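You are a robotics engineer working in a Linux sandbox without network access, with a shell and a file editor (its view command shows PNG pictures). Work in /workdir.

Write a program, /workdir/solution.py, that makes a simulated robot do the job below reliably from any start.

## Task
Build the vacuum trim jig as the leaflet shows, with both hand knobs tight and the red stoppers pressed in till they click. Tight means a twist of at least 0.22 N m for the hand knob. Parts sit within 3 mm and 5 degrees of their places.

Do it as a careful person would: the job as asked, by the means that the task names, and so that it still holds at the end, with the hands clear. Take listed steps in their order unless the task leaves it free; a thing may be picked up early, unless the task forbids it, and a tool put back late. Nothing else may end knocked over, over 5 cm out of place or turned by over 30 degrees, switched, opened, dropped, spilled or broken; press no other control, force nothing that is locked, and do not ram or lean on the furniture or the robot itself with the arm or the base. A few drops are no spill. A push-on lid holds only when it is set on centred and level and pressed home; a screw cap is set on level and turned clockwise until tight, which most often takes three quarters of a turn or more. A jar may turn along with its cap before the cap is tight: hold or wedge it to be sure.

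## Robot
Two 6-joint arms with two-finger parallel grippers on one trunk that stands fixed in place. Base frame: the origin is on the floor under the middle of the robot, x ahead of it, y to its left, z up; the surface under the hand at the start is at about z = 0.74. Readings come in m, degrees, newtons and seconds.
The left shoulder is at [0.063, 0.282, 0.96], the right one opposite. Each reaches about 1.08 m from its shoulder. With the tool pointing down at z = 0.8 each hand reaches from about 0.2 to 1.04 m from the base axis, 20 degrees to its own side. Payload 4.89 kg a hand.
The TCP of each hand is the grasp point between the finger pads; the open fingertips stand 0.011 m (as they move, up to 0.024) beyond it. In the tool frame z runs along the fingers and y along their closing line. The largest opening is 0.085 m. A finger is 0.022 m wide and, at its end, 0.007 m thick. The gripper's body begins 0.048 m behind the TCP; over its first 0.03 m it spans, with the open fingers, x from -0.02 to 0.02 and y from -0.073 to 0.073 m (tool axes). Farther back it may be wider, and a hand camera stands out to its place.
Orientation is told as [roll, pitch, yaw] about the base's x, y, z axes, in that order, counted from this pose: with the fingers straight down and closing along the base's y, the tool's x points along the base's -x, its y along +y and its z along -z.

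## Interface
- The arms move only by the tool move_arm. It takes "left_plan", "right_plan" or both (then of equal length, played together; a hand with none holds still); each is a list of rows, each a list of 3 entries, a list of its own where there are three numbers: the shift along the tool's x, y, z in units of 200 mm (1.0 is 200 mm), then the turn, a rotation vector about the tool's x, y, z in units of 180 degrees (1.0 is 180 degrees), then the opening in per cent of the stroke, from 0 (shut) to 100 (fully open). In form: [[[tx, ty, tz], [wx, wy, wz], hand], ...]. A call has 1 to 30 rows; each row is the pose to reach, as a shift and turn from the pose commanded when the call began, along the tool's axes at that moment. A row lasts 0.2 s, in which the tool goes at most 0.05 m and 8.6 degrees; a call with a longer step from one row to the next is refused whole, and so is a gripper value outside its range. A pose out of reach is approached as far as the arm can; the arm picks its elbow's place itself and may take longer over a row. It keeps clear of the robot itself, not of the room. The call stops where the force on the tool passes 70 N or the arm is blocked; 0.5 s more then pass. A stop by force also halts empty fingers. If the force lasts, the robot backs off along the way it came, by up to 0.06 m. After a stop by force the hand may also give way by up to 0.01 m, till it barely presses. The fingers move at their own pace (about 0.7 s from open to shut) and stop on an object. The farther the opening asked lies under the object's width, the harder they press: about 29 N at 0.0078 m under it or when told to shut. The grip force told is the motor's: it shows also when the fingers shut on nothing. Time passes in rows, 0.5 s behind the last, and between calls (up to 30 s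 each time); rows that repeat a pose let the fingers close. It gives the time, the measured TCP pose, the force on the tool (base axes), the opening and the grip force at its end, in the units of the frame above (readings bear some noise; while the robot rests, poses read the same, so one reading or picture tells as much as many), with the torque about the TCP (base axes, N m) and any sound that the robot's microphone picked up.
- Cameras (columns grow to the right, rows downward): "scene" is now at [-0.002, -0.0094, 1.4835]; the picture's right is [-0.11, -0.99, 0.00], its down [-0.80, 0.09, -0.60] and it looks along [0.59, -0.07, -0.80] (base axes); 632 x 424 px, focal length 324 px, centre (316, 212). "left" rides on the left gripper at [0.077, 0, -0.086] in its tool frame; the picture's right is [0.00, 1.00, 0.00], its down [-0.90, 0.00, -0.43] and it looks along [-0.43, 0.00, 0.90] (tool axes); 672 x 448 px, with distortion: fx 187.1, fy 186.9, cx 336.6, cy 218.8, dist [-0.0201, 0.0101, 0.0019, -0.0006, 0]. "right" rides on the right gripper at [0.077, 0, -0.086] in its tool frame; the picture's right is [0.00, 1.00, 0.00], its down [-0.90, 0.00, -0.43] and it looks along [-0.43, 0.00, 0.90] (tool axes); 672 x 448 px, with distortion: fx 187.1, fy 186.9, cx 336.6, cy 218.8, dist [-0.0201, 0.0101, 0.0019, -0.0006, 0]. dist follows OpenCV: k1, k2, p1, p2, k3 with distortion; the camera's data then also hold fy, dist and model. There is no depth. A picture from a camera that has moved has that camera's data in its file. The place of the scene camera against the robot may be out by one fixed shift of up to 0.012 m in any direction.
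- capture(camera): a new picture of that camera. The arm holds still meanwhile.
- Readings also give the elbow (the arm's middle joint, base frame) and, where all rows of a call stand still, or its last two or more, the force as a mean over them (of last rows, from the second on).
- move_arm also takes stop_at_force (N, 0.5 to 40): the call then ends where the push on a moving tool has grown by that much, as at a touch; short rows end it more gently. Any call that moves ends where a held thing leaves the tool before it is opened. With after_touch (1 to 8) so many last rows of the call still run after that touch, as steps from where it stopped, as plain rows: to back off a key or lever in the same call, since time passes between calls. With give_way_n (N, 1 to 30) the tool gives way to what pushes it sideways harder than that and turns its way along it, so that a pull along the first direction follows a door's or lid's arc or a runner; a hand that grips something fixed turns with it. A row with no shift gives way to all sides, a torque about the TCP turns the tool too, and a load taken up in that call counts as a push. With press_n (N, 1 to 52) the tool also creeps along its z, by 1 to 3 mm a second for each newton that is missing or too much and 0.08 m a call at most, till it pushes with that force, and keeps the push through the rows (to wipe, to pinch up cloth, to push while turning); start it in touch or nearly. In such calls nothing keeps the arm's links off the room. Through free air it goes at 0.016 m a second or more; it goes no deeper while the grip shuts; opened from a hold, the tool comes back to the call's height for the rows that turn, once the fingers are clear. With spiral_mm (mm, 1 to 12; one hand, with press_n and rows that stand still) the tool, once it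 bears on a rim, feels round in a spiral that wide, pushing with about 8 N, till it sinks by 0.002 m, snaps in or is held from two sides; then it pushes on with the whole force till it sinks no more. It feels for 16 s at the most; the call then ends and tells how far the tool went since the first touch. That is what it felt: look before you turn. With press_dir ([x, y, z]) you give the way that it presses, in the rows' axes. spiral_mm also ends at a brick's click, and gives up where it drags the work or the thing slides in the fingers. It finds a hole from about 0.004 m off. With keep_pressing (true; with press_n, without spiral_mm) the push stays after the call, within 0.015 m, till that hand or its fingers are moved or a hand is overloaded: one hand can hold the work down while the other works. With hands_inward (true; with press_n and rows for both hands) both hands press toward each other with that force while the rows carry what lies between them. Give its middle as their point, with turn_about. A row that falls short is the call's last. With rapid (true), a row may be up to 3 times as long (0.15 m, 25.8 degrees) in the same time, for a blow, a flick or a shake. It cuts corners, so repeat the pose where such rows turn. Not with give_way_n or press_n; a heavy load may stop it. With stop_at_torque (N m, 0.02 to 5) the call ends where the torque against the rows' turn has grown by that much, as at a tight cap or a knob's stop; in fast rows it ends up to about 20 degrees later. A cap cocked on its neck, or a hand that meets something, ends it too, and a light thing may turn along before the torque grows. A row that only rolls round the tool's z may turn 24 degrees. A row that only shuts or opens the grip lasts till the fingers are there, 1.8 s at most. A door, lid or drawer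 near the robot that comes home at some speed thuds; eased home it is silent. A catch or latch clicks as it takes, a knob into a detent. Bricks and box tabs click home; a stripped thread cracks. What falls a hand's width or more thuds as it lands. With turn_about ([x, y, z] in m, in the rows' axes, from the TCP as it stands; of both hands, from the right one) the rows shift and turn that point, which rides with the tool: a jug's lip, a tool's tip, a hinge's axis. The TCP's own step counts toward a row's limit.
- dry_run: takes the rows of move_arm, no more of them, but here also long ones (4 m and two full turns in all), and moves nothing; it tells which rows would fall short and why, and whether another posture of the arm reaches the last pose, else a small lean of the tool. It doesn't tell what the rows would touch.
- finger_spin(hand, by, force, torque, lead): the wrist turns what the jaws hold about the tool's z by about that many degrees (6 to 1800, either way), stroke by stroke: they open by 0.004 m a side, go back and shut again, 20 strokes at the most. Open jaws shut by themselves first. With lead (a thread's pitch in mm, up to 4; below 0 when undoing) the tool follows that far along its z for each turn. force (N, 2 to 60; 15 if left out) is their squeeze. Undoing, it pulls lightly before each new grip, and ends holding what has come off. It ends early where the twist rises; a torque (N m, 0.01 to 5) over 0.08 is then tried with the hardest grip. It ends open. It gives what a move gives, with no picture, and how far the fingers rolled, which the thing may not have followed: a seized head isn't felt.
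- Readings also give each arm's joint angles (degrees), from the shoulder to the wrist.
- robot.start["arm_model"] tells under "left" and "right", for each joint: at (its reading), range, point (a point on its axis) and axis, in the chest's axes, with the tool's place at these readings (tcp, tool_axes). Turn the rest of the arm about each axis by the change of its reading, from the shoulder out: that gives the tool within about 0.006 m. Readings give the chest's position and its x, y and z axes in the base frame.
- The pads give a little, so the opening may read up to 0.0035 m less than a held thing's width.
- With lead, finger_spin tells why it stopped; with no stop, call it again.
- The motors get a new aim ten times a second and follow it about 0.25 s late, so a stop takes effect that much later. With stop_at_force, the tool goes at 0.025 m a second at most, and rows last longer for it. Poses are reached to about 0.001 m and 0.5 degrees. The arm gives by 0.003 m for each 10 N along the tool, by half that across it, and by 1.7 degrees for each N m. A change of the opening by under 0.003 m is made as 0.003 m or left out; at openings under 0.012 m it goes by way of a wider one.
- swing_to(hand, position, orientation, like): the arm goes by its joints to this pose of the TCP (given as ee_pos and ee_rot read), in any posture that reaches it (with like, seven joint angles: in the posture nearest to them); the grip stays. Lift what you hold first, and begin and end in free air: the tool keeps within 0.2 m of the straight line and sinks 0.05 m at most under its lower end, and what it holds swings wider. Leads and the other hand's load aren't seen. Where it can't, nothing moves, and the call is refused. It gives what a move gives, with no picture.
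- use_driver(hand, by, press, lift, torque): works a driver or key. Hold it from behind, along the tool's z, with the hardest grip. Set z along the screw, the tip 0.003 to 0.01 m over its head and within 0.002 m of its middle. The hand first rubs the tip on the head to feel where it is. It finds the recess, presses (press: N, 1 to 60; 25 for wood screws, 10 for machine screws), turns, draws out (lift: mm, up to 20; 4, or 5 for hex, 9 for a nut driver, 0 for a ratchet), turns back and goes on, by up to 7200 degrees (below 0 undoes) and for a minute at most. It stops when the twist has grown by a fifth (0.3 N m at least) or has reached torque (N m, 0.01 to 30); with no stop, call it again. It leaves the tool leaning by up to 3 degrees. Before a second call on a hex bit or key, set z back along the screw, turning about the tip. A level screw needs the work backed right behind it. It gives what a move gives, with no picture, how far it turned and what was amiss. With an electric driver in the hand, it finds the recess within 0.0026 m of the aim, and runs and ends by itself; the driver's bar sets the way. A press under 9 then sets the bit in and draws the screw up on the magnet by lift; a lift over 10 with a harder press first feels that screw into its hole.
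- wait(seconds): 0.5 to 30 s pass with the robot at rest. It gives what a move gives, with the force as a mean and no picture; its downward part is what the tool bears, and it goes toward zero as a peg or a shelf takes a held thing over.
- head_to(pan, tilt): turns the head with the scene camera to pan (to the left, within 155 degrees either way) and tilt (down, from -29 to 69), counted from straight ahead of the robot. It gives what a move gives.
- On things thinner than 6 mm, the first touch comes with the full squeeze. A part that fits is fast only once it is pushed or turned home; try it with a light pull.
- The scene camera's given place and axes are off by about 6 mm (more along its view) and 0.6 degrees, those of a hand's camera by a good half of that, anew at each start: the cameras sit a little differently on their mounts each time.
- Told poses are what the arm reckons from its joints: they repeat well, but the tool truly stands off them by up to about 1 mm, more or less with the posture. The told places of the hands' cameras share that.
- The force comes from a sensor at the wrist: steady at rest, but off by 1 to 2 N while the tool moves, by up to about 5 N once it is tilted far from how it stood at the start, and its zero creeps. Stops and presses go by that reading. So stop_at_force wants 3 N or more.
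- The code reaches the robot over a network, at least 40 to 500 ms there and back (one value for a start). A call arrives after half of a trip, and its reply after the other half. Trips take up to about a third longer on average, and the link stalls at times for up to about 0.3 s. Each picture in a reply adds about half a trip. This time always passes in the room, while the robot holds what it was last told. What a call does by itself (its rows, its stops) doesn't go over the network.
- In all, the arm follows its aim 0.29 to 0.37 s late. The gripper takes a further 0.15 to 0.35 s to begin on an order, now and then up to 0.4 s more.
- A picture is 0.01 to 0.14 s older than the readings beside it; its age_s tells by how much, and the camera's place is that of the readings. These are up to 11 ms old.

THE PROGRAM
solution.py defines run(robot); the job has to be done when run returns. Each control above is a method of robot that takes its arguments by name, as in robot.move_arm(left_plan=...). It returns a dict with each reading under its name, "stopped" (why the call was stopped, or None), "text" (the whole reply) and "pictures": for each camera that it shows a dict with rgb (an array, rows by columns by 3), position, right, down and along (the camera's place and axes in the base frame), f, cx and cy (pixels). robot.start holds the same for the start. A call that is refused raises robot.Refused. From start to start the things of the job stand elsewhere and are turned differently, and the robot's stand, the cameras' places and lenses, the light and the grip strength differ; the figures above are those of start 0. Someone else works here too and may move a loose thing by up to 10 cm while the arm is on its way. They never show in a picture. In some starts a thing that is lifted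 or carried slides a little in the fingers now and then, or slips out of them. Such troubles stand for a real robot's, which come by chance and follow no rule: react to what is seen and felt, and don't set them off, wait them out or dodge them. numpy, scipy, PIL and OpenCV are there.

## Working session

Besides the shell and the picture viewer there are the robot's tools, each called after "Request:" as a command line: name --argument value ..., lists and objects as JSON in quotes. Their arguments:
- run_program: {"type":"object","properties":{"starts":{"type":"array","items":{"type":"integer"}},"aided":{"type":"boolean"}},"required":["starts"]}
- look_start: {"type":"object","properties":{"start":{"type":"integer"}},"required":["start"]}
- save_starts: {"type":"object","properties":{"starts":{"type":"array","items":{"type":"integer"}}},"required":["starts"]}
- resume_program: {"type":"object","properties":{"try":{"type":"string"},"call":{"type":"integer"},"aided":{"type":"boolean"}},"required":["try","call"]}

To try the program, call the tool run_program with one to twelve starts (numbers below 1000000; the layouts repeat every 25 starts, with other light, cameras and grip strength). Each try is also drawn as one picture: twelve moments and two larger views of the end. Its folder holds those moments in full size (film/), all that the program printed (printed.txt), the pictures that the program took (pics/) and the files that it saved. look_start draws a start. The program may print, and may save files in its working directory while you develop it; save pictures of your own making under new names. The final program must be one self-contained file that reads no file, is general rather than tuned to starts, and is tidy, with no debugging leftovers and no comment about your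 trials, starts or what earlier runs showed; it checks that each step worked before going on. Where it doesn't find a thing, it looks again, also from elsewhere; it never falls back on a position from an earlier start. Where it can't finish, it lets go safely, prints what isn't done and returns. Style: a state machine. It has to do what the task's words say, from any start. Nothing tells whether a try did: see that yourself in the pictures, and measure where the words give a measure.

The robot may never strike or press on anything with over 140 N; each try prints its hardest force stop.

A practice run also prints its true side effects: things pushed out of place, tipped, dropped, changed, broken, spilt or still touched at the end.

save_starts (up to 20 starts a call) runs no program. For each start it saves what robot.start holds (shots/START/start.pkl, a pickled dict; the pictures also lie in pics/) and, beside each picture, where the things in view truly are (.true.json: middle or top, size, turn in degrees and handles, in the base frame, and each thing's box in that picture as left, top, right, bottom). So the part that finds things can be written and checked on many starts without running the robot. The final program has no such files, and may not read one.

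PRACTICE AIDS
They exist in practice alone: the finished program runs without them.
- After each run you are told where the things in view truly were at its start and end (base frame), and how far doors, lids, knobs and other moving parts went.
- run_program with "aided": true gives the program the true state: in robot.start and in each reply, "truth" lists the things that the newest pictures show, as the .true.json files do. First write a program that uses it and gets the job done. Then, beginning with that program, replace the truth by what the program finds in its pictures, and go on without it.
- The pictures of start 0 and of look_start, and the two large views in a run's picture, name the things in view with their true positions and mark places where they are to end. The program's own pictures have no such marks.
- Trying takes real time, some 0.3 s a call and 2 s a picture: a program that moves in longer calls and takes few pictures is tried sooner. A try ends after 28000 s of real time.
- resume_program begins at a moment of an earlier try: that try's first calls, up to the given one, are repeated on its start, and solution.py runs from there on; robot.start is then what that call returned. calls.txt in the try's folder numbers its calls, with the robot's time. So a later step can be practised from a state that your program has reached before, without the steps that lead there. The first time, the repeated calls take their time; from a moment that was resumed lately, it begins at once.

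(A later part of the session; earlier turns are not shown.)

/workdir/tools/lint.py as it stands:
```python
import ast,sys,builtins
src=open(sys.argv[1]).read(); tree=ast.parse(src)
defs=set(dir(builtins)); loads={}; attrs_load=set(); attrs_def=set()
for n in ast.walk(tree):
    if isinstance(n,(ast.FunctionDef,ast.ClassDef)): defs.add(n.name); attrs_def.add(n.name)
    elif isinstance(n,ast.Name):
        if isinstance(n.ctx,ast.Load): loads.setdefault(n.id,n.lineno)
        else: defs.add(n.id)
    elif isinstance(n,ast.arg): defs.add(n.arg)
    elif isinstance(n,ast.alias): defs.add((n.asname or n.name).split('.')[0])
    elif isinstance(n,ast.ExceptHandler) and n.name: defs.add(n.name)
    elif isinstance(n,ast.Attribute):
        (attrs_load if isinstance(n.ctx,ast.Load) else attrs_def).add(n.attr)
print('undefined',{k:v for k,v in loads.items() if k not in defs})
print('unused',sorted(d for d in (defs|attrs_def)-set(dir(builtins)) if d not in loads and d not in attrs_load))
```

```bash
cd /workdir; sed -n 1,59p src/a_kin.py; cat src/d_hand.py src/gg_fallen.py; grep -n "white\|wrap" src/[a-w]*_*.py tools/lib.py | cut -c1-140
```

```text
from collections import Counter, defaultdict
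from copy import copy
from functools import cache, cached_property
from itertools import pairwise, product, takewhile

import numpy as np
import cv2
from scipy import ndimage, sparse
from scipy.optimize import linear_sum_assignment
from scipy.spatial.transform import Rotation

TABLE = 0.74
UP = np.array([0.0, 0.0, 1.0])
HANDS = ('left', 'right')


# ---------------------------------------------------------------- poses

def turn(axis, degrees):
    """Rotation matrix about 'x', 'y' or 'z'."""
    c, s = np.cos(np.radians(degrees)), np.sin(np.radians(degrees))
    return np.array({'x': [[1, 0, 0], [0, c, -s], [0, s, c]],
                     'y': [[c, 0, s], [0, 1, 0], [-s, 0, c]],
                     'z': [[c, -s, 0], [s, c, 0], [0, 0, 1]]}[axis], float)


def pose(p=(0, 0, 0), R=None):
    T = np.eye(4)
    T[:3, 3] = p
    if R is not None:
        T[:3, :3] = R
    return T


def flat_pose(x, y, z, yaw):
    return pose((x, y, z), turn('z', yaw))


def inverse(T):
    return np.linalg.inv(T)


def apply(T, points):
    return np.asarray(points, float) @ T[:3, :3].T + T[:3, 3]


def shifted(T, step):
    return pose(T[:3, 3] + step, T[:3, :3])


def turned_about(T, point, degrees):
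    """A pose turned about the upright axis through a point."""
    return flat_pose(*point, degrees) @ pose(-point) @ T


def rotvec(R):
    return cv2.Rodrigues(np.ascontiguousarray(R))[0].ravel()




# ---------------------------------------------------------------- the hand's own shape

def fingertip(width):
    """How far the fingertips stand beyond the TCP at an opening."""
    return np.sqrt(0.0605 ** 2 - (width / 2 - 0.0051) ** 2) - 0.0362


def finger_prisms(width):
    """Pad, backing and linkage of the finger on the +y side: outlines in y and z, and half widths in x (mm)."""
    inner, tip = width / 2 / MM, fingertip(width) / MM
    knee = np.interp(inner, (0, 24, 43), (56, 64, 61)), np.interp(inner, (0, 24, 43), (-61, -73, -86))
    return [([(inner, tip), (inner + 7, tip), (inner + 7, tip - 38), (inner, tip - 38)], 11),
            ([(inner + 7, tip - 5), (inner + 13, tip - 6), (inner + 13, tip - 38), (inner + 7, tip - 38)], 8),
            ([(inner + 2, tip - 37), (inner + 15, tip - 37), (inner + 29, tip - 44), (inner + 29, tip - 54),
              (inner + 2, tip - 54)], 16),
            ([(inner + 29, tip - 46), (knee[0] + 8, knee[1] + 2), (knee[0] + 4, knee[1] - 7),
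              (knee[0] - 9, knee[1] - 3), (inner + 17, tip - 50)], 19),
            ([(inner + 2, tip - 48), (inner + 15, tip - 52), (22, -82), (6, -80)], 19.5)]


def prism(outline, half, offset=0.0):
    """Corners of a prism over an outline in the tool's y and z, from sizes in mm."""
    return np.concatenate([np.c_[np.full(len(outline), offset + x), outline] for x in (-half, half)]) * MM


def finger_hulls(width):
    """The convex pieces of both fingers and the palm, in the tool's frame."""
    hulls = [prism(np.array(outline) * (side, 1), half) for outline, half in finger_prisms(width) for side in (-1, 1)]
    return hulls + [np.r_[prism([(-19, -47), (19, -47)], 12), prism([(-38, -75), (38, -75), (38, -97), (-38, -97)], 19)]]


@cache
def hand_hull(narrow, wide):
    """The hand as its fingers go from one opening to another, and the room that each of its pieces wants."""
    pieces = [np.r_[a, b] for a, b in zip(finger_hulls(narrow), finger_hulls(wide))]
    pieces += [np.concatenate([np.c_[circle(78)[::5], np.full(11, z)] for z in (-93, -300)]) * MM,
               prism(rounded(42, 100) + (0, -136), 14, -42), prism(rounded(52, 34) + (0, -100), 16, 83),
               prism(rounded(36, 40) + (0, -125), 25, 55)]
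    wanted = np.array([0, 0, 0.3, 0.3, 2, 2, 3, 3, 2, 2, 3, 8, 6, 6, 8]) * MM
    return Hull(pieces, np.concatenate([np.roll(SIDES[1:8], k, 1) for k in range(3)])), wanted[:, None]


WRIST_HOUSING = Hull([0.068 * np.concatenate([np.roll(sign * SIDES[:8], k, 1) for k in range(3) for sign in (-1, 1)])], SIDES)


# ---------------------------------------------------------------- finding large parts that have fallen

FLIPS = [pose(R=np.diag(signs)) for signs in ((1, 1, 1), (-1, -1, 1), (1, -1, -1), (-1, 1, -1))]
SIDES_DOWN = Rotation.from_euler('xy', [(0, 0)] * 3 + [(90, 0), (-90, 0), (0, 90), (0, -90), (180, 0)], degrees=True)
RANDOM = np.random.default_rng(0)


class Clues:
    """What a view shows of unknown parts of a colour, for rating very many poses at once."""

    def __init__(self, view, colour):
        rgb = view.smooth / view.camera.white
        alike, edges = np.float32(likeness(colour, rgb)), edge_field(rgb, 0.05)
        fresh = ramp((view.known_edges * unit(edges)).sum(-1), 0.85, 0.4) * ndimage.maximum_filter(alike, 5)
        worth = 0.5 * alike * np.maximum(view.strange, 0) - 0.4 * (1 - alike)
        self.view = view
        self.layers = np.float32(np.dstack([edges * fresh[..., None], np.ones(alike.shape), worth]) * view.open[..., None])

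    def at(self, points, blur):
        return read(cv2.GaussianBlur(self.layers, (0, 0), blur), self.view.project(points))

    def scores(self, shape, poses, blur):
        """The evidence for a shape at each of the poses, in mm of its edges."""
        eyes = inverse(poses)[:, :3] @ np.r_[self.view.eye, 1]
        points, along, length = shape.outline(eyes)
        points, ahead, faces = (p @ poses[:, :3, :3].transpose(0, 2, 1) + poses[:, None, :3, 3]
                                for p in (points, points + along * MM, shape.faces[:, :3]))
        found, direction = self.at(points, blur), doubled(self.view.project(ahead) - self.view.project(points))
        edges = (found[..., :2] * direction).sum(-1) * blur ** 0.7 - 0.2 * found[..., 2]
        return (length / MM * edges).sum(1) + (shape.showing(eyes) / MM ** 2 * self.at(faces, blur)[..., 3]).sum(1) / 6


def tumbled_poses(views, kind, region, others, last):
    """The likeliest poses of a large part that may lie in any way: of many at random, the best are varied and kept.

    Some of those at random lie under the pose where the part was last, if that is in the region.
    """
    shape, count = SHAPES[kind].sketch(50), 6000
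    clues = [Clues(view, Counter(shape.colours).most_common(1)[0][0]) for view in views]
    corners, extent = shape.corners - shape.middle, np.ptp(shape.corners, axis=0)

    def rated(middles, turns, blur):
        poses = np.tile(np.eye(4), (len(middles), 1, 1))
        poses[:, :3, :3] = turns.as_matrix()
        middles[:, 2] = np.maximum(middles[:, 2], TABLE - (poses[:, 2, :3] @ corners.T).min(1))
        poses[:, :3, 3] = middles - turns.apply(shape.middle)
        return poses, sum(clue.scores(shape, poses, blur) for clue in clues)

    spots = np.array([region.points(0.008, level).reshape(-1, 3) for level in (0.01, 0.03, 0.05)])
    spots += (top_of(others, spots[0]) - TABLE)[:, None] * UP
    chance = np.exp(12 * np.mean([clue.at(spots, 5)[..., 3] for clue in clues], 0)).ravel()
    middles = RANDOM.choice(spots.reshape(-1, 3), count, p=chance / chance.sum())
    middles[::2, 2] = TABLE
    wobbles = Rotation.from_rotvec(RANDOM.normal(size=(count, 3)) * RANDOM.uniform(0, 0.4, (count, 1)))
    turns = (Rotation.from_rotvec(RANDOM.uniform(0, 2 * np.pi, (count, 1)) * UP) * wobbles
             * SIDES_DOWN[RANDOM.integers(3 if kind in ('rack', 'gasket', 'nest') else 7, size=count)])
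    if last is not None and region.holds(middle := apply(last, shape.middle)):
        some = count // 4
        middles[:some] = middle + RANDOM.normal(size=(some, 3)) * 0.01 - RANDOM.uniform(0, middle[2] - TABLE, (some, 1)) * UP
        turns[:some] = wobbles[:some] * Rotation.from_matrix(last[:3, :3])
    poses, scores = rated(middles, turns, 4)
    for kept, step in zip(np.geomspace(70, 5, 14).astype(int), np.geomspace(0.01, 0.001, 14)):
        brood = 1500 // kept
        parents = np.repeat(poses[np.argsort(-scores)[:kept]], brood, 0)
        noise = step * RANDOM.standard_t(2, (len(parents), 6)) * (RANDOM.random((len(parents), 6)) < 0.5)
        noise[::brood] = 0
        turns = Rotation.from_matrix(parents[:, :3, :3])
        poses, scores = rated(parents[:, :3, 3] + turns.apply(shape.middle + noise[:, :3] * np.sqrt(extent / 0.06)),
                              turns * Rotation.from_rotvec(2.5 * noise[:, 3:] / np.sqrt(extent @ extent - extent ** 2)),
                              max(step / 0.0025, 1))
        best = np.arange(kept) * brood + scores.reshape(kept, brood).argmax(1)
        poses, scores = poses[best], scores[best]
    return list(poses)


def way_round(views, first, kinds, last, others):
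    """The part, of any of the kinds and any way round in the place of a first guess, that the views bear out best.

    Of ways round that look alike, it takes the one nearest to how the part lay last. Gives the evidence and the part.
    """
    guesses, middle = [], first.shape.middle * (0, 0, 1)
    for kind, flip in product(kinds, FLIPS):
        thing = Thing(kind, first.pose @ pose(middle) @ flip @ pose(-middle))
        alike = np.trace(last.get(kind, np.eye(4))[:3, :3].T @ thing.pose[:3, :3])
        guesses.append((Rating(views, thing, others).evidence + 2 * alike, thing))
    return max(guesses, key=lambda guess: guess[0])


def fallen_part(views, kinds, starts, last, others):
    """The part that two views or more bear out best near one of the poses, resting on something; or None."""
    guesses = []
    for T, reaches in product(starts, (NEAR, WIDE)):
        first = fitted(views, kinds[0], T, FREE, reaches, others)
        room = clearance(first.shape.hull, first.pose[None], others).min()
        if (room < 0.014 and (room > -0.01 or kinds[0] in ('gasket', 'nest')) and Rating(views, first, others).borne_out
                and sum(Rating([view], first, others).edges > 0.35 for view in views) > 1):
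            guesses.append(way_round(views, first, kinds, last, others))
    _, thing = max(guesses, key=lambda guess: guess[0], default=(0, None))
    if thing:
        refine(views, [thing], FREE, NEAR[1:], others)
    return thing


def find_fallen(views, wanted, known, region, last):
    """The wanted large parts, a kind for each, as far as close views show them, however they lie."""
    found = []
    for kinds, foot, level in LARGE:
        mine = [kind for kind in wanted if kind in kinds]
        misses = 0
        while mine and misses < 3:
            others, names = known + found, sorted(set(mine))
            fresh, lost = [view.discounting(others) for view in views], [last[kind] for kind in names if kind in last]
            starts = tumbled_poses(fresh, names[0], region, others, lost[misses % len(lost)] if lost else None)
            if not misses:
                starts += lost + flat_candidates(views, names[0], pose(foot * MM * UP), level * MM, region, 1, others)
            if thing := fallen_part(fresh, names, starts, last, others):
                found.append(thing)
                mine.remove(thing.kind)
            misses += not thing
    return found
src/a_kin.py:85:def wrap(degrees):
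src/c_parts.py:48:    shape.block(420, 297, -3, 0, 'white', at=(0, 148.5), frame=page)
src/e_view.py:24:    if colour == 'white':
src/e_view.py:63:        self.white = np.full(3, 128, np.float32)
src/e_view.py:70:            samples.append(view.sample(pixels[None])[0][view.shows(pixels)] * self.white)
src/e_view.py:78:        self.white = np.float32(np.median(samples[near] if near.any() else samples, axis=0))
src/e_view.py:137:        return read(self.smooth, pixels, mode) / self.camera.white
src/e_view.py:141:        view, rgb = copy(self), self.smooth / self.camera.white
src/f_find.py:128:        whiter = np.clip(read(light, within) - read(light, without), -0.3, 0.3)
src/f_find.py:129:        best = poses[(whiter * view.shows(within) * view.shows(without)).sum(1).argmax()]
src/g_small.py:14:    field = edge_field(cv2.GaussianBlur(view.smooth, (0, 0), 0.6) / view.camera.white, 0.07)
src/gg_fallen.py:14:        rgb = view.smooth / view.camera.white
tools/lib.py:61:            if best is None or np.linalg.norm(e)<best[0]: best=(np.linalg.norm(e),wrap(yaw_of(th.pose)-t['yaw']),angle_betwe
```

```bash
cd /workdir; ls src tools; wc -l src/*.py; head -30 src/a_kin.py; cat tools/build.sh
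```

```text
src:
a_kin.py
b_shape.py
c_parts.py
d_hand.py
e_view.py
f_find.py
g_small.py
gg_fallen.py
h_plan.py
i_arm.py
j_job.py
k_job.py
x1.py
x2.py
x3.py
x4.py
x5.py
x6.py
x7.py
x8.py
xlib.py
xrig.py
y_dev.py

tools:
build.sh
cal0.py
calall.py
col0.py
col1.py
crops0.py
data.py
dim_base.py
dim_parts.py
dims.py
drops.py
ed.py
geo.py
handpic.py
leaf.py
lg.sh
lib.py
lint.py
mock.py
mont.py
odd.py
ortho0.py
pk.py
see.py
survey.py
t_adopt.py
t_bad.py
t_base.py
t_big.py
t_big2.py
t_cal.py
t_fall.py
t_fetch.py
t_flip.py
t_fplan.py
t_hold.py
t_jam.py
t_leaf.py
t_nov.py
t_one.py
t_plan.py
t_seat.py
t_small.py
t_small2.py
t_small3.py
t_sv.py
t_why.py
   152 src/a_kin.py
   222 src/b_shape.py
   172 src/c_parts.py
    45 src/d_hand.py
   376 src/e_view.py
   130 src/f_find.py
   250 src/g_small.py
   122 src/gg_fallen.py
   337 src/h_plan.py
   203 src/i_arm.py
   266 src/j_job.py
   600 src/k_job.py
    33 src/x1.py
    86 src/x2.py
    30 src/x3.py
    20 src/x4.py
    20 src/x5.py
    14 src/x6.py
    34 src/x7.py
    27 src/x8.py
    29 src/xlib.py
    39 src/xrig.py
    60 src/y_dev.py
  3267 total
from collections import Counter, defaultdict
from copy import copy
from functools import cache, cached_property
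from itertools import pairwise, product, takewhile

import numpy as np
import cv2
from scipy import ndimage, sparse
from scipy.optimize import linear_sum_assignment
from scipy.spatial.transform import Rotation

TABLE = 0.74
UP = np.array([0.0, 0.0, 1.0])
HANDS = ('left', 'right')


# ---------------------------------------------------------------- poses

def turn(axis, degrees):
    """Rotation matrix about 'x', 'y' or 'z'."""
    c, s = np.cos(np.radians(degrees)), np.sin(np.radians(degrees))
    return np.array({'x': [[1, 0, 0], [0, c, -s], [0, s, c]],
                     'y': [[c, 0, s], [0, 1, 0], [-s, 0, c]],
                     'z': [[c, -s, 0], [s, c, 0], [0, 0, 1]]}[axis], float)


def pose(p=(0, 0, 0), R=None):
    T = np.eye(4)
    T[:3, 3] = p
    if R is not None:
#!/bin/bash
cd /workdir
if [ "$1" = final ]; then cat src/[a-w]*_*.py | grep -v '#D$' > solution.py; else cat src/[a-w]*_*.py src/y_dev.py $@ > solution.py; fi
python -m py_compile solution.py && wc -l solution.py && python tools/lint.py solution.py
```

```bash
cd /workdir; cat src/k_job.py
```

```text
# ---------------------------------------------------------------- the job

PATIENCE = 20    # setbacks in a row after which the job is given up
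TRIAL_OFFSETS = [np.zeros(2)] * 2 + [reach * np.array([np.cos(a), np.sin(a)]) for reach in (0.0006, 0.0012)
                                     for a in np.radians((0, 180, 90, 270, 45, 225, 135, 315))]
TRIAL_TURNS = (0, 0, 0.17, -0.17, 0)


class Job:
    """The state machine: each state is a method that returns the next one, or None at the end."""

    def __init__(self, robot):
        self.robot, self.arms = robot, [Arm(robot, hand) for hand in HANDS]
        self.scene = self.bench = self.arm = self.failure = None
        self.step = self.part = self.transfer = self.seat = self.drop = self.goal = self.shelf = None
        self.grip = self.stroke_start = self.idle_torque = None
        self.views, self.unclicked, self.within_reach, self.snags = [], [], set(), Counter()
        self.setbacks = self.doubts = self.knocks = self.scans = self.trials = self.strokes = 0

    def run(self, state):
        while state:
            for arm in self.arms:
                arm.headroom = self.headroom(state)
            checkpoint(self, state)  #D
            try:
                state = state()
            except (Upset, self.robot.Refused) as upset:
                note('UPSET', upset)  #D
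                state = self.recover if self.setback(str(upset)) < 2 * PATIENCE else None
        if self.failure:
            undone = self.bench.open_seats if self.bench else [(step, None) for step in LEAFLET]
            print(f'Not done ({self.failure}):', ', '.join(step.kind for step, _ in undone))

    def setback(self, why, weight=1):
        self.setbacks += weight
        note('SETBACK', self.setbacks, why)  #D
        if self.setbacks > PATIENCE:
            self.failure = self.failure or why
        return self.setbacks

    # ---- moving and looking

    def headroom(self, state):
        """How high the hands keep over known things: a part that is lost, or that they ran into, may lie on top."""
        missing = set(self.bench.missing()) if self.scans and state in (self.search, self.survey) else set()
        return max(0.085 * bool(missing - set(SMALL)), 0.04 * bool(missing), 0.03 * min(self.knocks, 4))

    def obstacles(self, but=None):
        return self.bench.obstacles(but) if self.bench else []

    def take_over(self, arm):
        """Makes an arm the working one; the other goes out of its way."""
        if self.arm not in (None, arm):
            self.go(self.arm.home)
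        self.arm = arm

    def go(self, goal):
        self.arm.travel(goal, self.obstacles(self.arm.load))

    def look_at(self, point, height, slant, arms=None, **wishes):
        """A new view of a point by a hand camera, in a list that is empty if there is no place for one."""
        if self.arm and self.arm.headroom:
            self.arm.open_wide(self.obstacles())
        ways = [(*arm.viewpoint(point, height, slant, self.obstacles(), **wishes), arm) for arm in arms or self.arms]
        _, tool, arm = min(ways, key=lambda way: way[0] + 1.2 * (way[2] is not self.arm))
        if tool is None:
            return []
        self.take_over(arm)
        self.go(tool)
        return [arm.look()]

    def look_round(self, point, count, height):
        views = []
        for _ in range(count):
            views += self.look_at(point, point[2] + height, 20, earlier=views)
        return views

    def scan(self, arm):
        """Views of all of the bench that is nearest to an arm, from other places at each scan."""
        views, aside = [], 0.065 * (self.scans % 2)
        for k, x in enumerate(np.arange(-0.39 - aside, 0.46, 0.13)):
            for y in (-0.2, -0.04, 0.13)[::(-1) ** k]:
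                point = apply(self.bench.frame, (x, y - aside / 2, 0))
                if arm is min(self.arms, key=lambda arm: np.linalg.norm((point - arm.kinematics.shoulder)[:2])):
                    views += self.look_at(point, TABLE + 0.15, 6, [arm])
        return views

    # ---- states: getting to know the bench

    def find_base(self):
        for arm in self.arms:
            self.take_over(arm)
        self.go(self.arm.home)
        self.arm = None
        zone = Region(pose(TABLE * UP), (0.25, 1.15), (-0.85, 0.85))
        for head in (None, (0, 50), (25, 45), (-25, 45)):
            if head:
                self.robot.head_to(pan=head[0], tilt=head[1])
            self.scene = View(self.robot.capture(camera='scene')['pictures']['scene'], Camera())
            self.scene.camera.balance([self.scene], zone.points(0.02).reshape(-1, 3))
            guesses = find_flat([self.scene], ['base'], np.eye(4), 0.025, zone, 3, [])
            if guesses and guesses[0][0].borne_out:
                self.bench = Bench(guesses[0][1], self.scene)
                return self.calibrate_cameras
        self.failure = 'the base was not found'
        return self.finish

    def calibrate_cameras(self):
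        """Finds the base exactly, and by it the places of the hands' cameras; each then scans its side."""
        bench, base = self.bench, self.bench.base
        self.arms = [arm for arm in self.arms if np.linalg.norm((base.middle - arm.kinematics.shoulder)[:2]) < 0.97]
        self.views, rough = [], base.pose
        for arm in self.arms:
            self.take_over(arm)
            views = []
            for x, spin in ((0, 0), (0.1, 120), (0, 60), (0, -60), (-0.1, -120)):
                views += self.look_at(apply(bench.frame, (x, -0.03, 0)), TABLE + 0.16, 6, [arm], spins=[spin])
            arm.camera.balance(views, bench.region(0.45, -0.26, 0.2).points(0.02).reshape(-1, 3))
            guesses = find_flat(views[:1], ['base'], np.eye(4), 0.025, bench.region(0.28, -0.2, 0.2), 2, [])
            if not guesses:
                raise Upset('a hand camera does not show the base')
            calibrate(views, [guesses[0][1]], (20, 15, 11, 8, 6, 4, 3, 2, 1.4, 1.4))
            turns = [Thing('base', guesses[0][1].pose @ flat_pose(0, 0, 0, yaw)) for yaw in (0, 180)]
            base.pose = max(turns, key=lambda thing: Rating(views, thing).evidence).pose
            note('mount', (inverse(CAMERA_MOUNT) @ arm.camera.mount)[:3, 3] * 1e3, 'base', base.pose[:3, 3] * 1e3, yaw_of(base.pose), Rating(views, base).edges)  #D
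            if Rating(views, base).edges < IN_SIGHT:
                arm.camera = Camera()
                raise Upset('a hand camera could not be calibrated')
            if arm is self.arms[0]:
                alike = min((thing.pose for thing in turns), key=lambda T: gap(T, rough)[1])
                self.scene.tool = alike @ inverse(rough) @ self.scene.tool
                bench.set_frame(self.scene)
            self.views += views + self.scan(arm)
        return self.survey

    def survey(self):
        """Finds the parts in a scan of the bench; where some are missing, notes the spots that want a closer look."""
        views = self.views or [view for arm in self.arms for view in self.scan(arm)]
        self.views, self.scans = [], self.scans + 1
        bench, region = self.bench, self.bench.round_about(self.bench.base.middle, 1)
        bench.sight_leaflet(views)
        bench.recognise(views, region, close=False)
        if bench.missing():
            fresh = [view.discounting(bench.things()) for view in views]
            bench.hints = [T[:3, 3] for kind, T in bench.last.items() if kind in bench.missing()]
            bench.hints += loose_spots(fresh, bench.things(), region, len(bench.missing()) + 3 * self.scans)
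        return self.choose

    def search(self):
        """Looks closely round a spot where something may have changed."""
        spot = self.bench.hints.pop(0)
        spot = np.r_[spot[:2], top_of(self.bench.built, spot[None])[0] + 0.015]
        note('search', apply(inverse(self.bench.frame), spot) * 1e3)  #D
        views = self.look_round(spot, 3, 0.08)
        if views and (found := self.bench.fallen_into_seat(views)):
            self.part, self.seat = found
            note('IN ITS SEAT', self.part.kind)  #D
            self.bench.loose.append(self.part)
            self.bench.doubted = []
            return self.verify
        if views:
            self.bench.recognise(views, self.bench.round_about(spot, 0.14), close=True)
        return self.choose

    # ---- states: taking a part

    def choose(self):
        if self.failure or not self.bench.open_seats:
            return self.finish
        if self.bench.hints:
            return self.search
        if self.unclicked:
            return self.press
        kind = self.bench.open_seats[0][0].kind
        if kind in ('ring', 'knob') and self.setbacks < 9 and self.needed_shift() is not None:
            return self.draw_near
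        mine = [thing for thing in self.bench.loose if self.shut_in(thing)] or [t for t in self.bench.loose if t.kind == kind]
        if not mine:
            self.setback(f'no {kind} was found', 3)
            return self.survey
        self.part = min(mine, key=lambda thing: self.snags[thing] + gap(thing.pose, self.bench.base.pose)[0])
        self.step = self.bench.step_for(self.part)
        return self.find_studs if self.part.kind == kind == 'ring' else self.inspect if self.part.kind in SMALL else self.plan

    def shut_in(self, part):
        """Whether the jig will have grown to keep the hands from a part when its turn comes: it is then moved early."""
        bench = self.bench
        if part in self.within_reach or not bench.step_for(part) or not bench.foreseen(part):
            return False
        fixed = [thing for thing in self.obstacles(part) if thing not in bench.loose]
        costs = (Stop(face_grasps(part.kind), symmetric(part.kind, part.pose), 0, self.arms, fixed + more).cost.min()
                 for more in (bench.foreseen(part), []))
        if self.snags[part] < 2 and (then := next(costs)) > 5 and then > next(costs) + 4:
            return True
        self.within_reach.add(part)
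        return False

    def find_studs(self):
        """Looks straight down on each stud, since a ring in the hand hides it."""
        tips = [apply(self.bench.base.pose, seat[:3, 3] + self.step.entry * UP) for seat in self.step.seats]
        if views := [view for tip in tips for view in self.look_at(tip, tip[2] + 0.04, 3)]:
            self.bench.sight_jig(views[0])
            self.bench.sight_studs(views)
        return self.inspect

    def inspect(self):
        """Close looks at a small part, for what it is and just how it lies."""
        bench, part, others = self.bench, self.part, self.bench.things(self.part)
        upright = part.pose[2, 2] > 0.999
        views = [view.discounting(others) for view in self.look_round(part.middle, 2 if upright else 3, 0.06)]
        if not views:
            return self.plan
        guesses = [settled(views, Thing(part.kind, part.pose.copy()), others)]
        if not upright or guesses[0].rating.edges < 0.6:
            guesses += identify(views, part.middle, sorted({step.kind for step, _ in bench.open_seats} & set(SMALL)), others)
        best = max(guesses, key=lambda guess: guess.worth * (1 if guess.thing.kind == part.kind else 0.7))
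        note('inspect', part.kind, 'moved %.1f %.1f' % (np.linalg.norm(part.middle - best.thing.middle) * 1e3, angle_between(part.pose[:3, 2], best.thing.pose[:3, 2])), 'tilt %.0f' % angle_between(best.thing.pose[:3, 2], UP), ' '.join('%s %.0f/%.2f' % (g.thing.kind, g.worth, g.rating.edges) for g in guesses))  #D
        keep('inspect', views, others + [best.thing])  #D
        sure = best.worth > 12 and best.rating.edges > 0.26
        if sure and best.thing.kind == part.kind:
            part.pose = best.thing.pose
            return self.plan
        self.setback(f'the {part.kind} is not where it was')
        for thing in [part] + [t for t in bench.loose if sure and t.kind == best.thing.kind]:
            self.bench.lose(thing)
        return self.choose

    def plan(self):
        """Picks the arm, the grasp and the seat; or a place to put the part down, where one grasp won't do."""
        bench, part, step, obstacles = self.bench, self.part, self.step, self.obstacles(self.part)
        screwed = part.kind == 'knob'
        drops = np.arange({'gasket': 0.004, 'long wall': 0.002}.get(part.kind, 0), step.drop + 1e-4, 0.003)
        ends = [(seat, drop, T) for mine, seat in bench.open_seats if mine is step for drop in drops
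                for T in symmetric(part.kind, shifted(bench.base.pose @ seat, drop * UP), screwed) if T[2, 2] > 0]
        source = Stop(face_grasps(part.kind), symmetric(part.kind, part.pose), 0, self.arms, obstacles)
        early, obstacles = bench.foreseen(part), obstacles + bench.foreseen(part)
        target = Stop(face_grasps(part.kind), np.array([end[2] for end in ends]), [150 * end[1] for end in ends],
                      self.arms, obstacles, screwed)
        self.transfer = Transfer(source, target)
        self.seat, self.drop, _ = ends[self.transfer.choice]
        cost, region = np.inf if early else self.transfer.cost, bench.region(0.42, -0.225, 0.2)
        if cost > 7 and np.isfinite(source.cost.min() + target.cost.min()):
            leg, whole = relay_transfer(part.kind, source, target, self.arms, obstacles, region, max(self.setbacks - 2, 0))
            if whole < cost:
                self.transfer, self.seat, cost = leg, None, whole
        if cost > 14 and part.kind in SMALL and np.isfinite(target.cost.min()) and source.cost.min() > 4:
            leg = pinch_transfer(part, self.arms, self.obstacles(part), region)
            if leg and leg.cost + 10 < cost:
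                self.transfer, self.seat, cost = leg, None, leg.cost
        way = self.transfer
        note('plan', part.kind, way.arm.hand, 'cost %.1f' % cost, 'tilts %.0f %.0f' % tuple(angle_between((T @ way.grasp)[:3, 2], -UP) for T in (way.start, way.end)), 'w', way.grasps.width, 'seat', 'ASIDE %.0f' % angle_between(way.end[:3, 2], UP) if self.seat is None else self.seat[:3, 3] * 1e3, 'drop', self.drop)  #D
        if np.isfinite(cost):
            part.pose = way.start
            return self.fetch
        if not early and np.isinf(target.cost.min()):
            self.setback(f'the hand finds no way to the seat of the {part.kind}', 4)
            bench.hints.append(apply(bench.base.pose, ends[0][0][:3, 3]))
            return self.choose
        self.snags[part] += 1
        if part in bench.cramped:
            return self.drag
        bench.cramped.add(part)
        return self.choose

    def drag(self):
        """Draws a part that the fingers can't get round into the open, with the shut fingertips on its top."""
        bench, part = self.bench, self.part
        self.setback(f'the hand finds no way to take the {part.kind}', 2)
        movable = [thing for thing in bench.loose if thing.kind != 'rack']
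        way = drag_transfer(part, self.arms, self.obstacles(part), movable, bench.region(0.45, -0.225, 0.2))
        if way and np.isfinite(way.cost):
< truncated lines 274-331 >
...nd}')
        self.let_go()
        self.bench.hints.append(part.middle)
        return self.choose

    def check_hold(self, view):
        """Measures how the part sits between the fingers."""
        arm, part, others = self.arm, self.part, self.bench.things(self.part)
        if arm.width < self.grip - 0.003:
            raise Upset(f'the {part.kind} has left the fingers')
        part.pose = held_pose(view, part, others)
        note('hold', (inverse(view.tool) @ part.pose - arm.hold)[:3, 3] * 1e3, np.degrees(rotvec((inverse(view.tool) @ part.pose)[:3, :3] @ arm.hold[:3, :3].T)))  #D
        arm.hold = inverse(view.tool) @ part.pose
        keep('hold', [view], self.bench.things())  #D

    def let_go(self):
        arm = self.arm
        opening = self.widest_opening(arm.tool, round(arm.width + 0.001, 3))
        arm.load = None
        arm.play([opening, *paced([arm.aim, backed_off(arm.aim, 0.045)], GENTLE)], rapid=True)

    def set_aside(self):
        """Puts the part down on the bench: where the plan says, or else wherever the present hold allows."""
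        arm, part, obstacles = self.arm, self.part, self.obstacles(self.part)
        self.setback(f'the {part.kind} had to be put down too often')
        if self.shelf is None:
            self.shelf = way_down(arm, self.transfer.grasps, self.transfer.start, obstacles, self.bench.region(0.42, -0.225, 0.2))
        self.go(shifted(self.shelf, 0.025 * UP) @ inverse(arm.hold))
        self.check_hold(arm.look())
        tool = self.shelf @ inverse(arm.hold)
        if not arm.kinematics.reaches(tool) or hand_room(arm, *hand_hull(arm.width, arm.width), tool[None], obstacles)[0] < -0.001:
            tool = shifted(arm.aim, -0.025 * UP)
        arm.feel([shifted(tool, 0.012 * UP), shifted(tool, -0.001 * UP)], (0.003, 3), 4)
        note('aside', part.kind, 'foot %.1f' % ((part.corners[:, 2].min() - TABLE) * 1e3), arm.force)  #D
        self.let_go()
        part.pose = shifted(part.pose, (top_of(obstacles, part.middle[None])[0] - part.corners[:, 2].min()) * UP)
        self.shelf = None
        if part.kind not in SMALL:
            self.bench.hints.append(part.middle)
            self.bench.put_down = part
        return self.choose

    # ---- states: fitting a part

    def tool_for(self, goal, height):
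        """The tool's pose that holds the part at a height over a goal."""
        return shifted(set_on(self.part.kind, self.part.pose, goal), height * UP) @ inverse(self.arm.hold)

    def height_over(self, goal):
        """How far the highest point of the part's foot stands over its seat."""
        corners = self.part.corners
        foot = corners[(corners - self.part.middle) @ self.part.pose[:3, 2] * np.sign(self.part.pose[2, 2])
                       < -self.part.shape.middle[2] + 0.001]
        return foot[:, 2].max() - goal[2, 3]

    def carry(self):
        self.go(shifted(self.transfer.end, (self.step.entry - self.drop + 0.012) * UP) @ inverse(self.arm.hold))
        return self.aim

    def aim(self):
        """Brings the part right over its seat; after tries that failed, a little to one side after another."""
        arm, part, step, bench = self.arm, self.part, self.step, self.bench
        view = arm.look()
        self.check_hold(view)
        if bench.jig_in(view)[0] < 60:
            arm.move(shifted(arm.aim, bench.frame[:3, :3] @ (0, -0.08, 0.01)))
            view = arm.look()
        self.goal = bench.sight_seat(view, step, self.seat)
        offset = TRIAL_OFFSETS[self.trials % len(TRIAL_OFFSETS)] * (2 if part.kind == 'knob' else 1)
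        tool = self.tool_for(self.goal @ flat_pose(*offset, 0, TRIAL_TURNS[self.trials % len(TRIAL_TURNS)]), step.entry + 0.002)
        low = self.tool_for(self.goal, min(self.drop + 0.004, step.entry - 0.003))
        if not arm.kinematics.reaches(low) or hand_room(arm, *hand_hull(arm.width, arm.width), low[None], self.obstacles(part))[0] < -0.001:
            note('BAD HOLD')  #D
            return self.set_aside
        if gap(arm.aim, tool)[0] > 0.02 or gap(arm.aim, tool)[1] > 4:
            arm.move(shifted(tool, 0.012 * UP))
        if part.kind in SMALL and not self.trials and arm.feel([tool], (0.003, 2), 4):
            note('HANGS LOW %.1f' % ((arm.tool[2, 3] - tool[2, 3]) * 1e3))  #D
            arm.hold = inverse(arm.tool) @ shifted(part.pose, (step.entry - self.height_over(self.goal)) * UP)
            part.pose = arm.tool @ arm.hold
            return self.withdraw
        arm.settle(tool, step.guides + (part.pose[2, 2] < 0) * 2 * part.shape.middle)
        return self.thread if part.kind == 'knob' else self.insert

    def insert(self):
        """Feels the part into its guides, and on to its seat. One that catches on a rim swings in the fingers."""
        arm, part, step, goal = self.arm, self.part, self.step, self.goal
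        rep = lambda tag: note(tag, 'part off', (inverse(goal) @ part.pose)[:3, 3] * 1e3, np.degrees(rotvec((inverse(goal) @ part.pose)[:3, :3])), 'F', arm.force, 'T', arm.torque)  #D
        rep('over')  #D
        arm.lower(self.height_over(goal) - max(step.entry - 0.004, self.drop), CREEP, 4)
        rep('entered')  #D
        if step.entry > 0.02 and self.height_over(goal) < step.entry - 0.001:
            self.check_hold(arm.look())
            note('entry height %.1f' % (self.height_over(goal) * 1e3))  #D
        if self.height_over(goal) < step.entry - 0.001:
            arm.lower(self.height_over(goal) - self.drop, (0.003, 1), 8)
            rep('home')  #D
            self.check_hold(arm.look())
            note('height %.1f' % (self.height_over(goal) * 1e3))  #D
            if self.height_over(goal) < step.entry - (0.0035 if part.kind in SMALL and self.trials < 8 else 0.002):
                return self.release
        return self.withdraw

    def withdraw(self):
        note('RETRY', self.part.kind)  #D
        way = self.goal[2, 3] + self.step.entry + 0.008 - self.part.corners[:, 2].min()
        self.arm.move(shifted(self.arm.aim, way * UP), SLOW)
        self.trials += 1
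        if self.trials > 2 * len(TRIAL_OFFSETS):
            self.failure = f'the {self.part.kind} does not go in'
        return self.set_aside if self.failure or self.trials % 7 == 0 else self.aim

    def needed_shift(self):
        """How the jig has to be moved for a hand to stand upright over each free stud, or None."""
        bench = self.bench
        tools = [pose(apply(bench.base.pose, seat[:3, 3] + 0.055 * UP), FINGERS_DOWN)
                 for step, seat in bench.open_seats if step.kind == 'knob']
        return shift_into_reach(bench.base, bench.frame[:3, 3], np.array(tools), self.arms, bench.fixtures + bench.loose)

    def draw_near(self):
        """Slides the jig a little way along the bench by its nest, watching how far it has come."""
        bench, base = self.bench, self.bench.base
        self.setback('a stud is out of reach', 3)
        self.part, goal = next(t for t in bench.built if t.kind == 'nest'), base.pose[:3, 3] + self.needed_shift()
        stop = Stop(face_grasps('nest'), self.part.pose[None], 0, self.arms, self.obstacles(self.part))
        way = Transfer(stop, stop)
        note('shift', (goal - base.pose[:3, 3]) * 1e3, way.arm.hand, 'cost %.1f' % way.cost)  #D
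        if np.isfinite(way.cost):
            bench.sight_jig(self.hover(way))
            arm = self.arm
            for _ in range(3 * self.take_hold(way)):
                before = arm.tool
                arm.feel([shifted(arm.aim, goal - base.pose[:3, 3])], (0.003, 1), 30)
                bench.move_jig(arm.tool @ inverse(before) @ base.pose)
                bench.sight_jig(arm.look())
                note('  left', (goal - base.pose[:3, 3]) * 1e3, arm.force)  #D
                if np.linalg.norm(goal - base.pose[:3, 3]) < 0.0015:
                    break
            self.let_go()
            bench.sight_jig(arm.look())
        return self.choose

    def stroke(self, degrees, pace, **options):
        """Turns the hand about the stud, clockwise, and follows the thread down."""
        shares = np.linspace(0, 1, int(np.ceil(abs(degrees) / pace)) + 1)[1:]
        return self.arm.play([shifted(turned_about(self.arm.aim, self.goal[:3, 3], -share * degrees),
                                      -share * degrees / 360 * PITCH * UP) for share in shares], **options)

    def thread(self):
        """Sets the knob on its stud and gives it half a turn; a light pull tells whether the thread has taken."""
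        arm = self.arm
        free, self.idle_torque = arm.force[2], arm.torque[2]
        arm.lower(0.007, CREEP, 4)
        note('touch', (inverse(self.goal) @ self.part.pose)[:3, 3] * 1e3)  #D
        grip = shifted(self.goal, (self.step.entry - 0.0007) * UP) @ self.transfer.grasp
        self.stroke_start, self.strokes = shifted(arm.aim, (grip[2, 3] - arm.aim[2, 3]) * UP), 1
        self.stroke(180, 8, press_n=4, press_dir=(-arm.aim[2, :3]).tolist())
        down = arm.aim
        arm.move(shifted(down, 0.005 * UP), CREEP)
        note('pull %.1f' % (arm.force[2] - free))  #D
        if arm.force[2] - free < -3:
            arm.play([shifted(down, 0.001 * UP)])
            return self.tighten
        arm.move(shifted(arm.aim, 0.006 * UP))
        self.stroke(-180, 15, rapid=True)
        self.trials += 1
        return self.withdraw

    def tighten(self):
        """A half turn from a new grip; once the twist rises, small steps till the knob is tight."""
        arm, part = self.arm, self.part
        start = shifted(self.stroke_start, -min(self.strokes * PITCH / 2, 0.006) * UP)

        def turned():
            return (yaw_of(start) - yaw_of(arm.aim) + 45) % 360 - 45

        arm.load = None
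        back = [turned_about(arm.aim, self.goal[:3, 3], share * turned()) for share in np.arange(1, 10) / 10]
        arm.play([KNOB_SWING, *back, start, start, 0], rapid=True)
        if abs(arm.width - self.transfer.grasps.width) > 0.004:
            raise Upset('the knob has left its stud')
        self.strokes += 1
        twists = [0]
        if self.stroke(180 - turned(), 15, stop_at_torque=0.16, rapid=True):
            while turned() < 174 and max(twists) < TIGHT and len(twists) < 30:
                self.stroke(6, 6)
                twists.append(arm.torque[2] - self.idle_torque)
                if len(twists) > 4 and max(twists[:-3]) > max(0.26, max(twists[-3:]) - 0.005):
                    twists.append(TIGHT)
        note('stroke', self.strokes, 'turned %.0f' % turned(), np.array(twists), 'twist %.2f' % (arm.torque[2] - self.idle_torque), arm.force, 'w %.1f' % (arm.width * 1e3))  #D
        part.pose = set_on('knob', arm.tool @ arm.hold, self.goal)
        if max(twists) >= TIGHT:
            return self.release
        if self.strokes > 18:
            raise Upset('the knob does not get tight')
        return self.tighten

    def release(self):
        self.let_go()
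        return self.verify

    def verify(self):
        """Checks that the part sits in its seat; if not, it counts as loose again. A knob has shown it by its twist."""
        bench, part, others = self.bench, self.part, self.bench.things(self.part)
        small, views = part.kind in SMALL, []
        for second in (False, True):
            for view in self.look_round(part.middle, 1, 0.07) if second else [self.arm.look()]:
                seen = bench.sight_jig(view) if second or bench.jig_in(view)[0] > 250 else bench.base.pose
                views.append(view.discounting(others) if small else view)
                meant = set_on(part.kind, part.pose, seen @ self.seat)
                level = fitted(views[-1:], part.kind, meant, IN_SEAT, NEAR, others)
                fits = [fitted(views[-1:], part.kind, meant, spread(0.002, 1.5), reaches, others)
                        for reaches in ([NEAR] if small else [NEAR, WIDE])]
                rating, free = max(((Rating(views[-1:], fit, others), fit) for fit in fits), key=lambda fit: fit[0].edges)
                note('SEATED', part.kind, (free.pose - meant)[:3, 3] @ seen[:3, :3] * 1e3, np.degrees(rotvec(free.pose[:3, :3] @ meant[:3, :3].T)), 'level', (level.pose - meant)[:3, 3] @ seen[:3, :3] * 1e3, 'edges %.2f colour %.2f' % (rating.edges, rating.colour))  #D
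                keep('seated', [view], others + [free])  #D
                least, leeway = (FAINT, (0.0027, 4)) if small else (0.5, (0.003, 4))
                if rating.edges > least and max(np.divide(gap(free.pose, meant), leeway)) < 1 or part.kind == 'knob':
                    part.pose = bench.base.pose @ inverse(seen) @ (level.pose if rating.edges > IN_SIGHT else meant)
                    bench.build_in(part, self.seat, inverse(seen) @ meant)
                    self.setbacks = self.doubts = self.knocks = self.trials = 0
                    self.unclicked += [part] * (part.kind == 'stopper')
                    return self.choose
        self.setback(f'the {part.kind} does not sit in its seat')
        refine(views, [part], FREE, WIDE, others)
        if Rating(views, part, others).edges < IN_SIGHT:
            self.bench.lose(part)
        return self.choose

    def press(self):
        """Pushes a stopper home with the shut fingertips till it is heard to click."""
        arm, stopper = self.arm, self.unclicked[0]
        tool = press_pose(arm, stopper, self.obstacles(stopper))
        arm.opening = 0
        self.go(shifted(tool, 0.035 * UP))
        if arm.feel([shifted(tool, 0.004 * UP)], SLOW, 8):
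            arm.shunned.append(tool)
        else:
            arm.feel([shifted(tool, -0.016 * UP)], (0.002, 1), min(32 + 4 * self.setbacks, 40))
        note('press height %.1f' % ((arm.tool[2, 3] - tool[2, 3]) * 1e3), arm.force, 'tilt %.0f' % angle_between(tool[:3, 2], -UP))  #D
        if any(sound in arm.reading['text'].partition('heard')[2] for sound in ('snap', 'click')):
            self.unclicked.remove(stopper)
            self.setbacks = 0
        else:
            self.setback('a stopper does not click', 4)
        arm.move(shifted(tool, 0.035 * UP))
        return self.choose

    # ---- states: troubles, and the end

    def recover(self):
        """After a knock, a slip or a surprise: the hand draws back, and that place is looked at anew."""
        arm = self.arm
        if arm is None:
            return self.finish if self.failure else self.find_base
        if arm.load and arm.width < self.grip - 0.003:
            self.bench.lose(arm.load, surely=True)
            arm.load = None
        elif self.scans:
            self.bench.hints.append(arm.tool[:3, 3])
            self.knocks += bool(arm.reading['stopped'])
        if not arm.load:
            arm.opening = min(arm.width + 0.006, STROKE)
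        arm.move(backed_off(arm.aim, 0.04), SLOW)
        self.shelf = None
        return self.set_aside if arm.load else self.choose if self.scans or self.failure else self.find_base

    def finish(self):
        if self.arm:
            self.go(self.arm.home)
```

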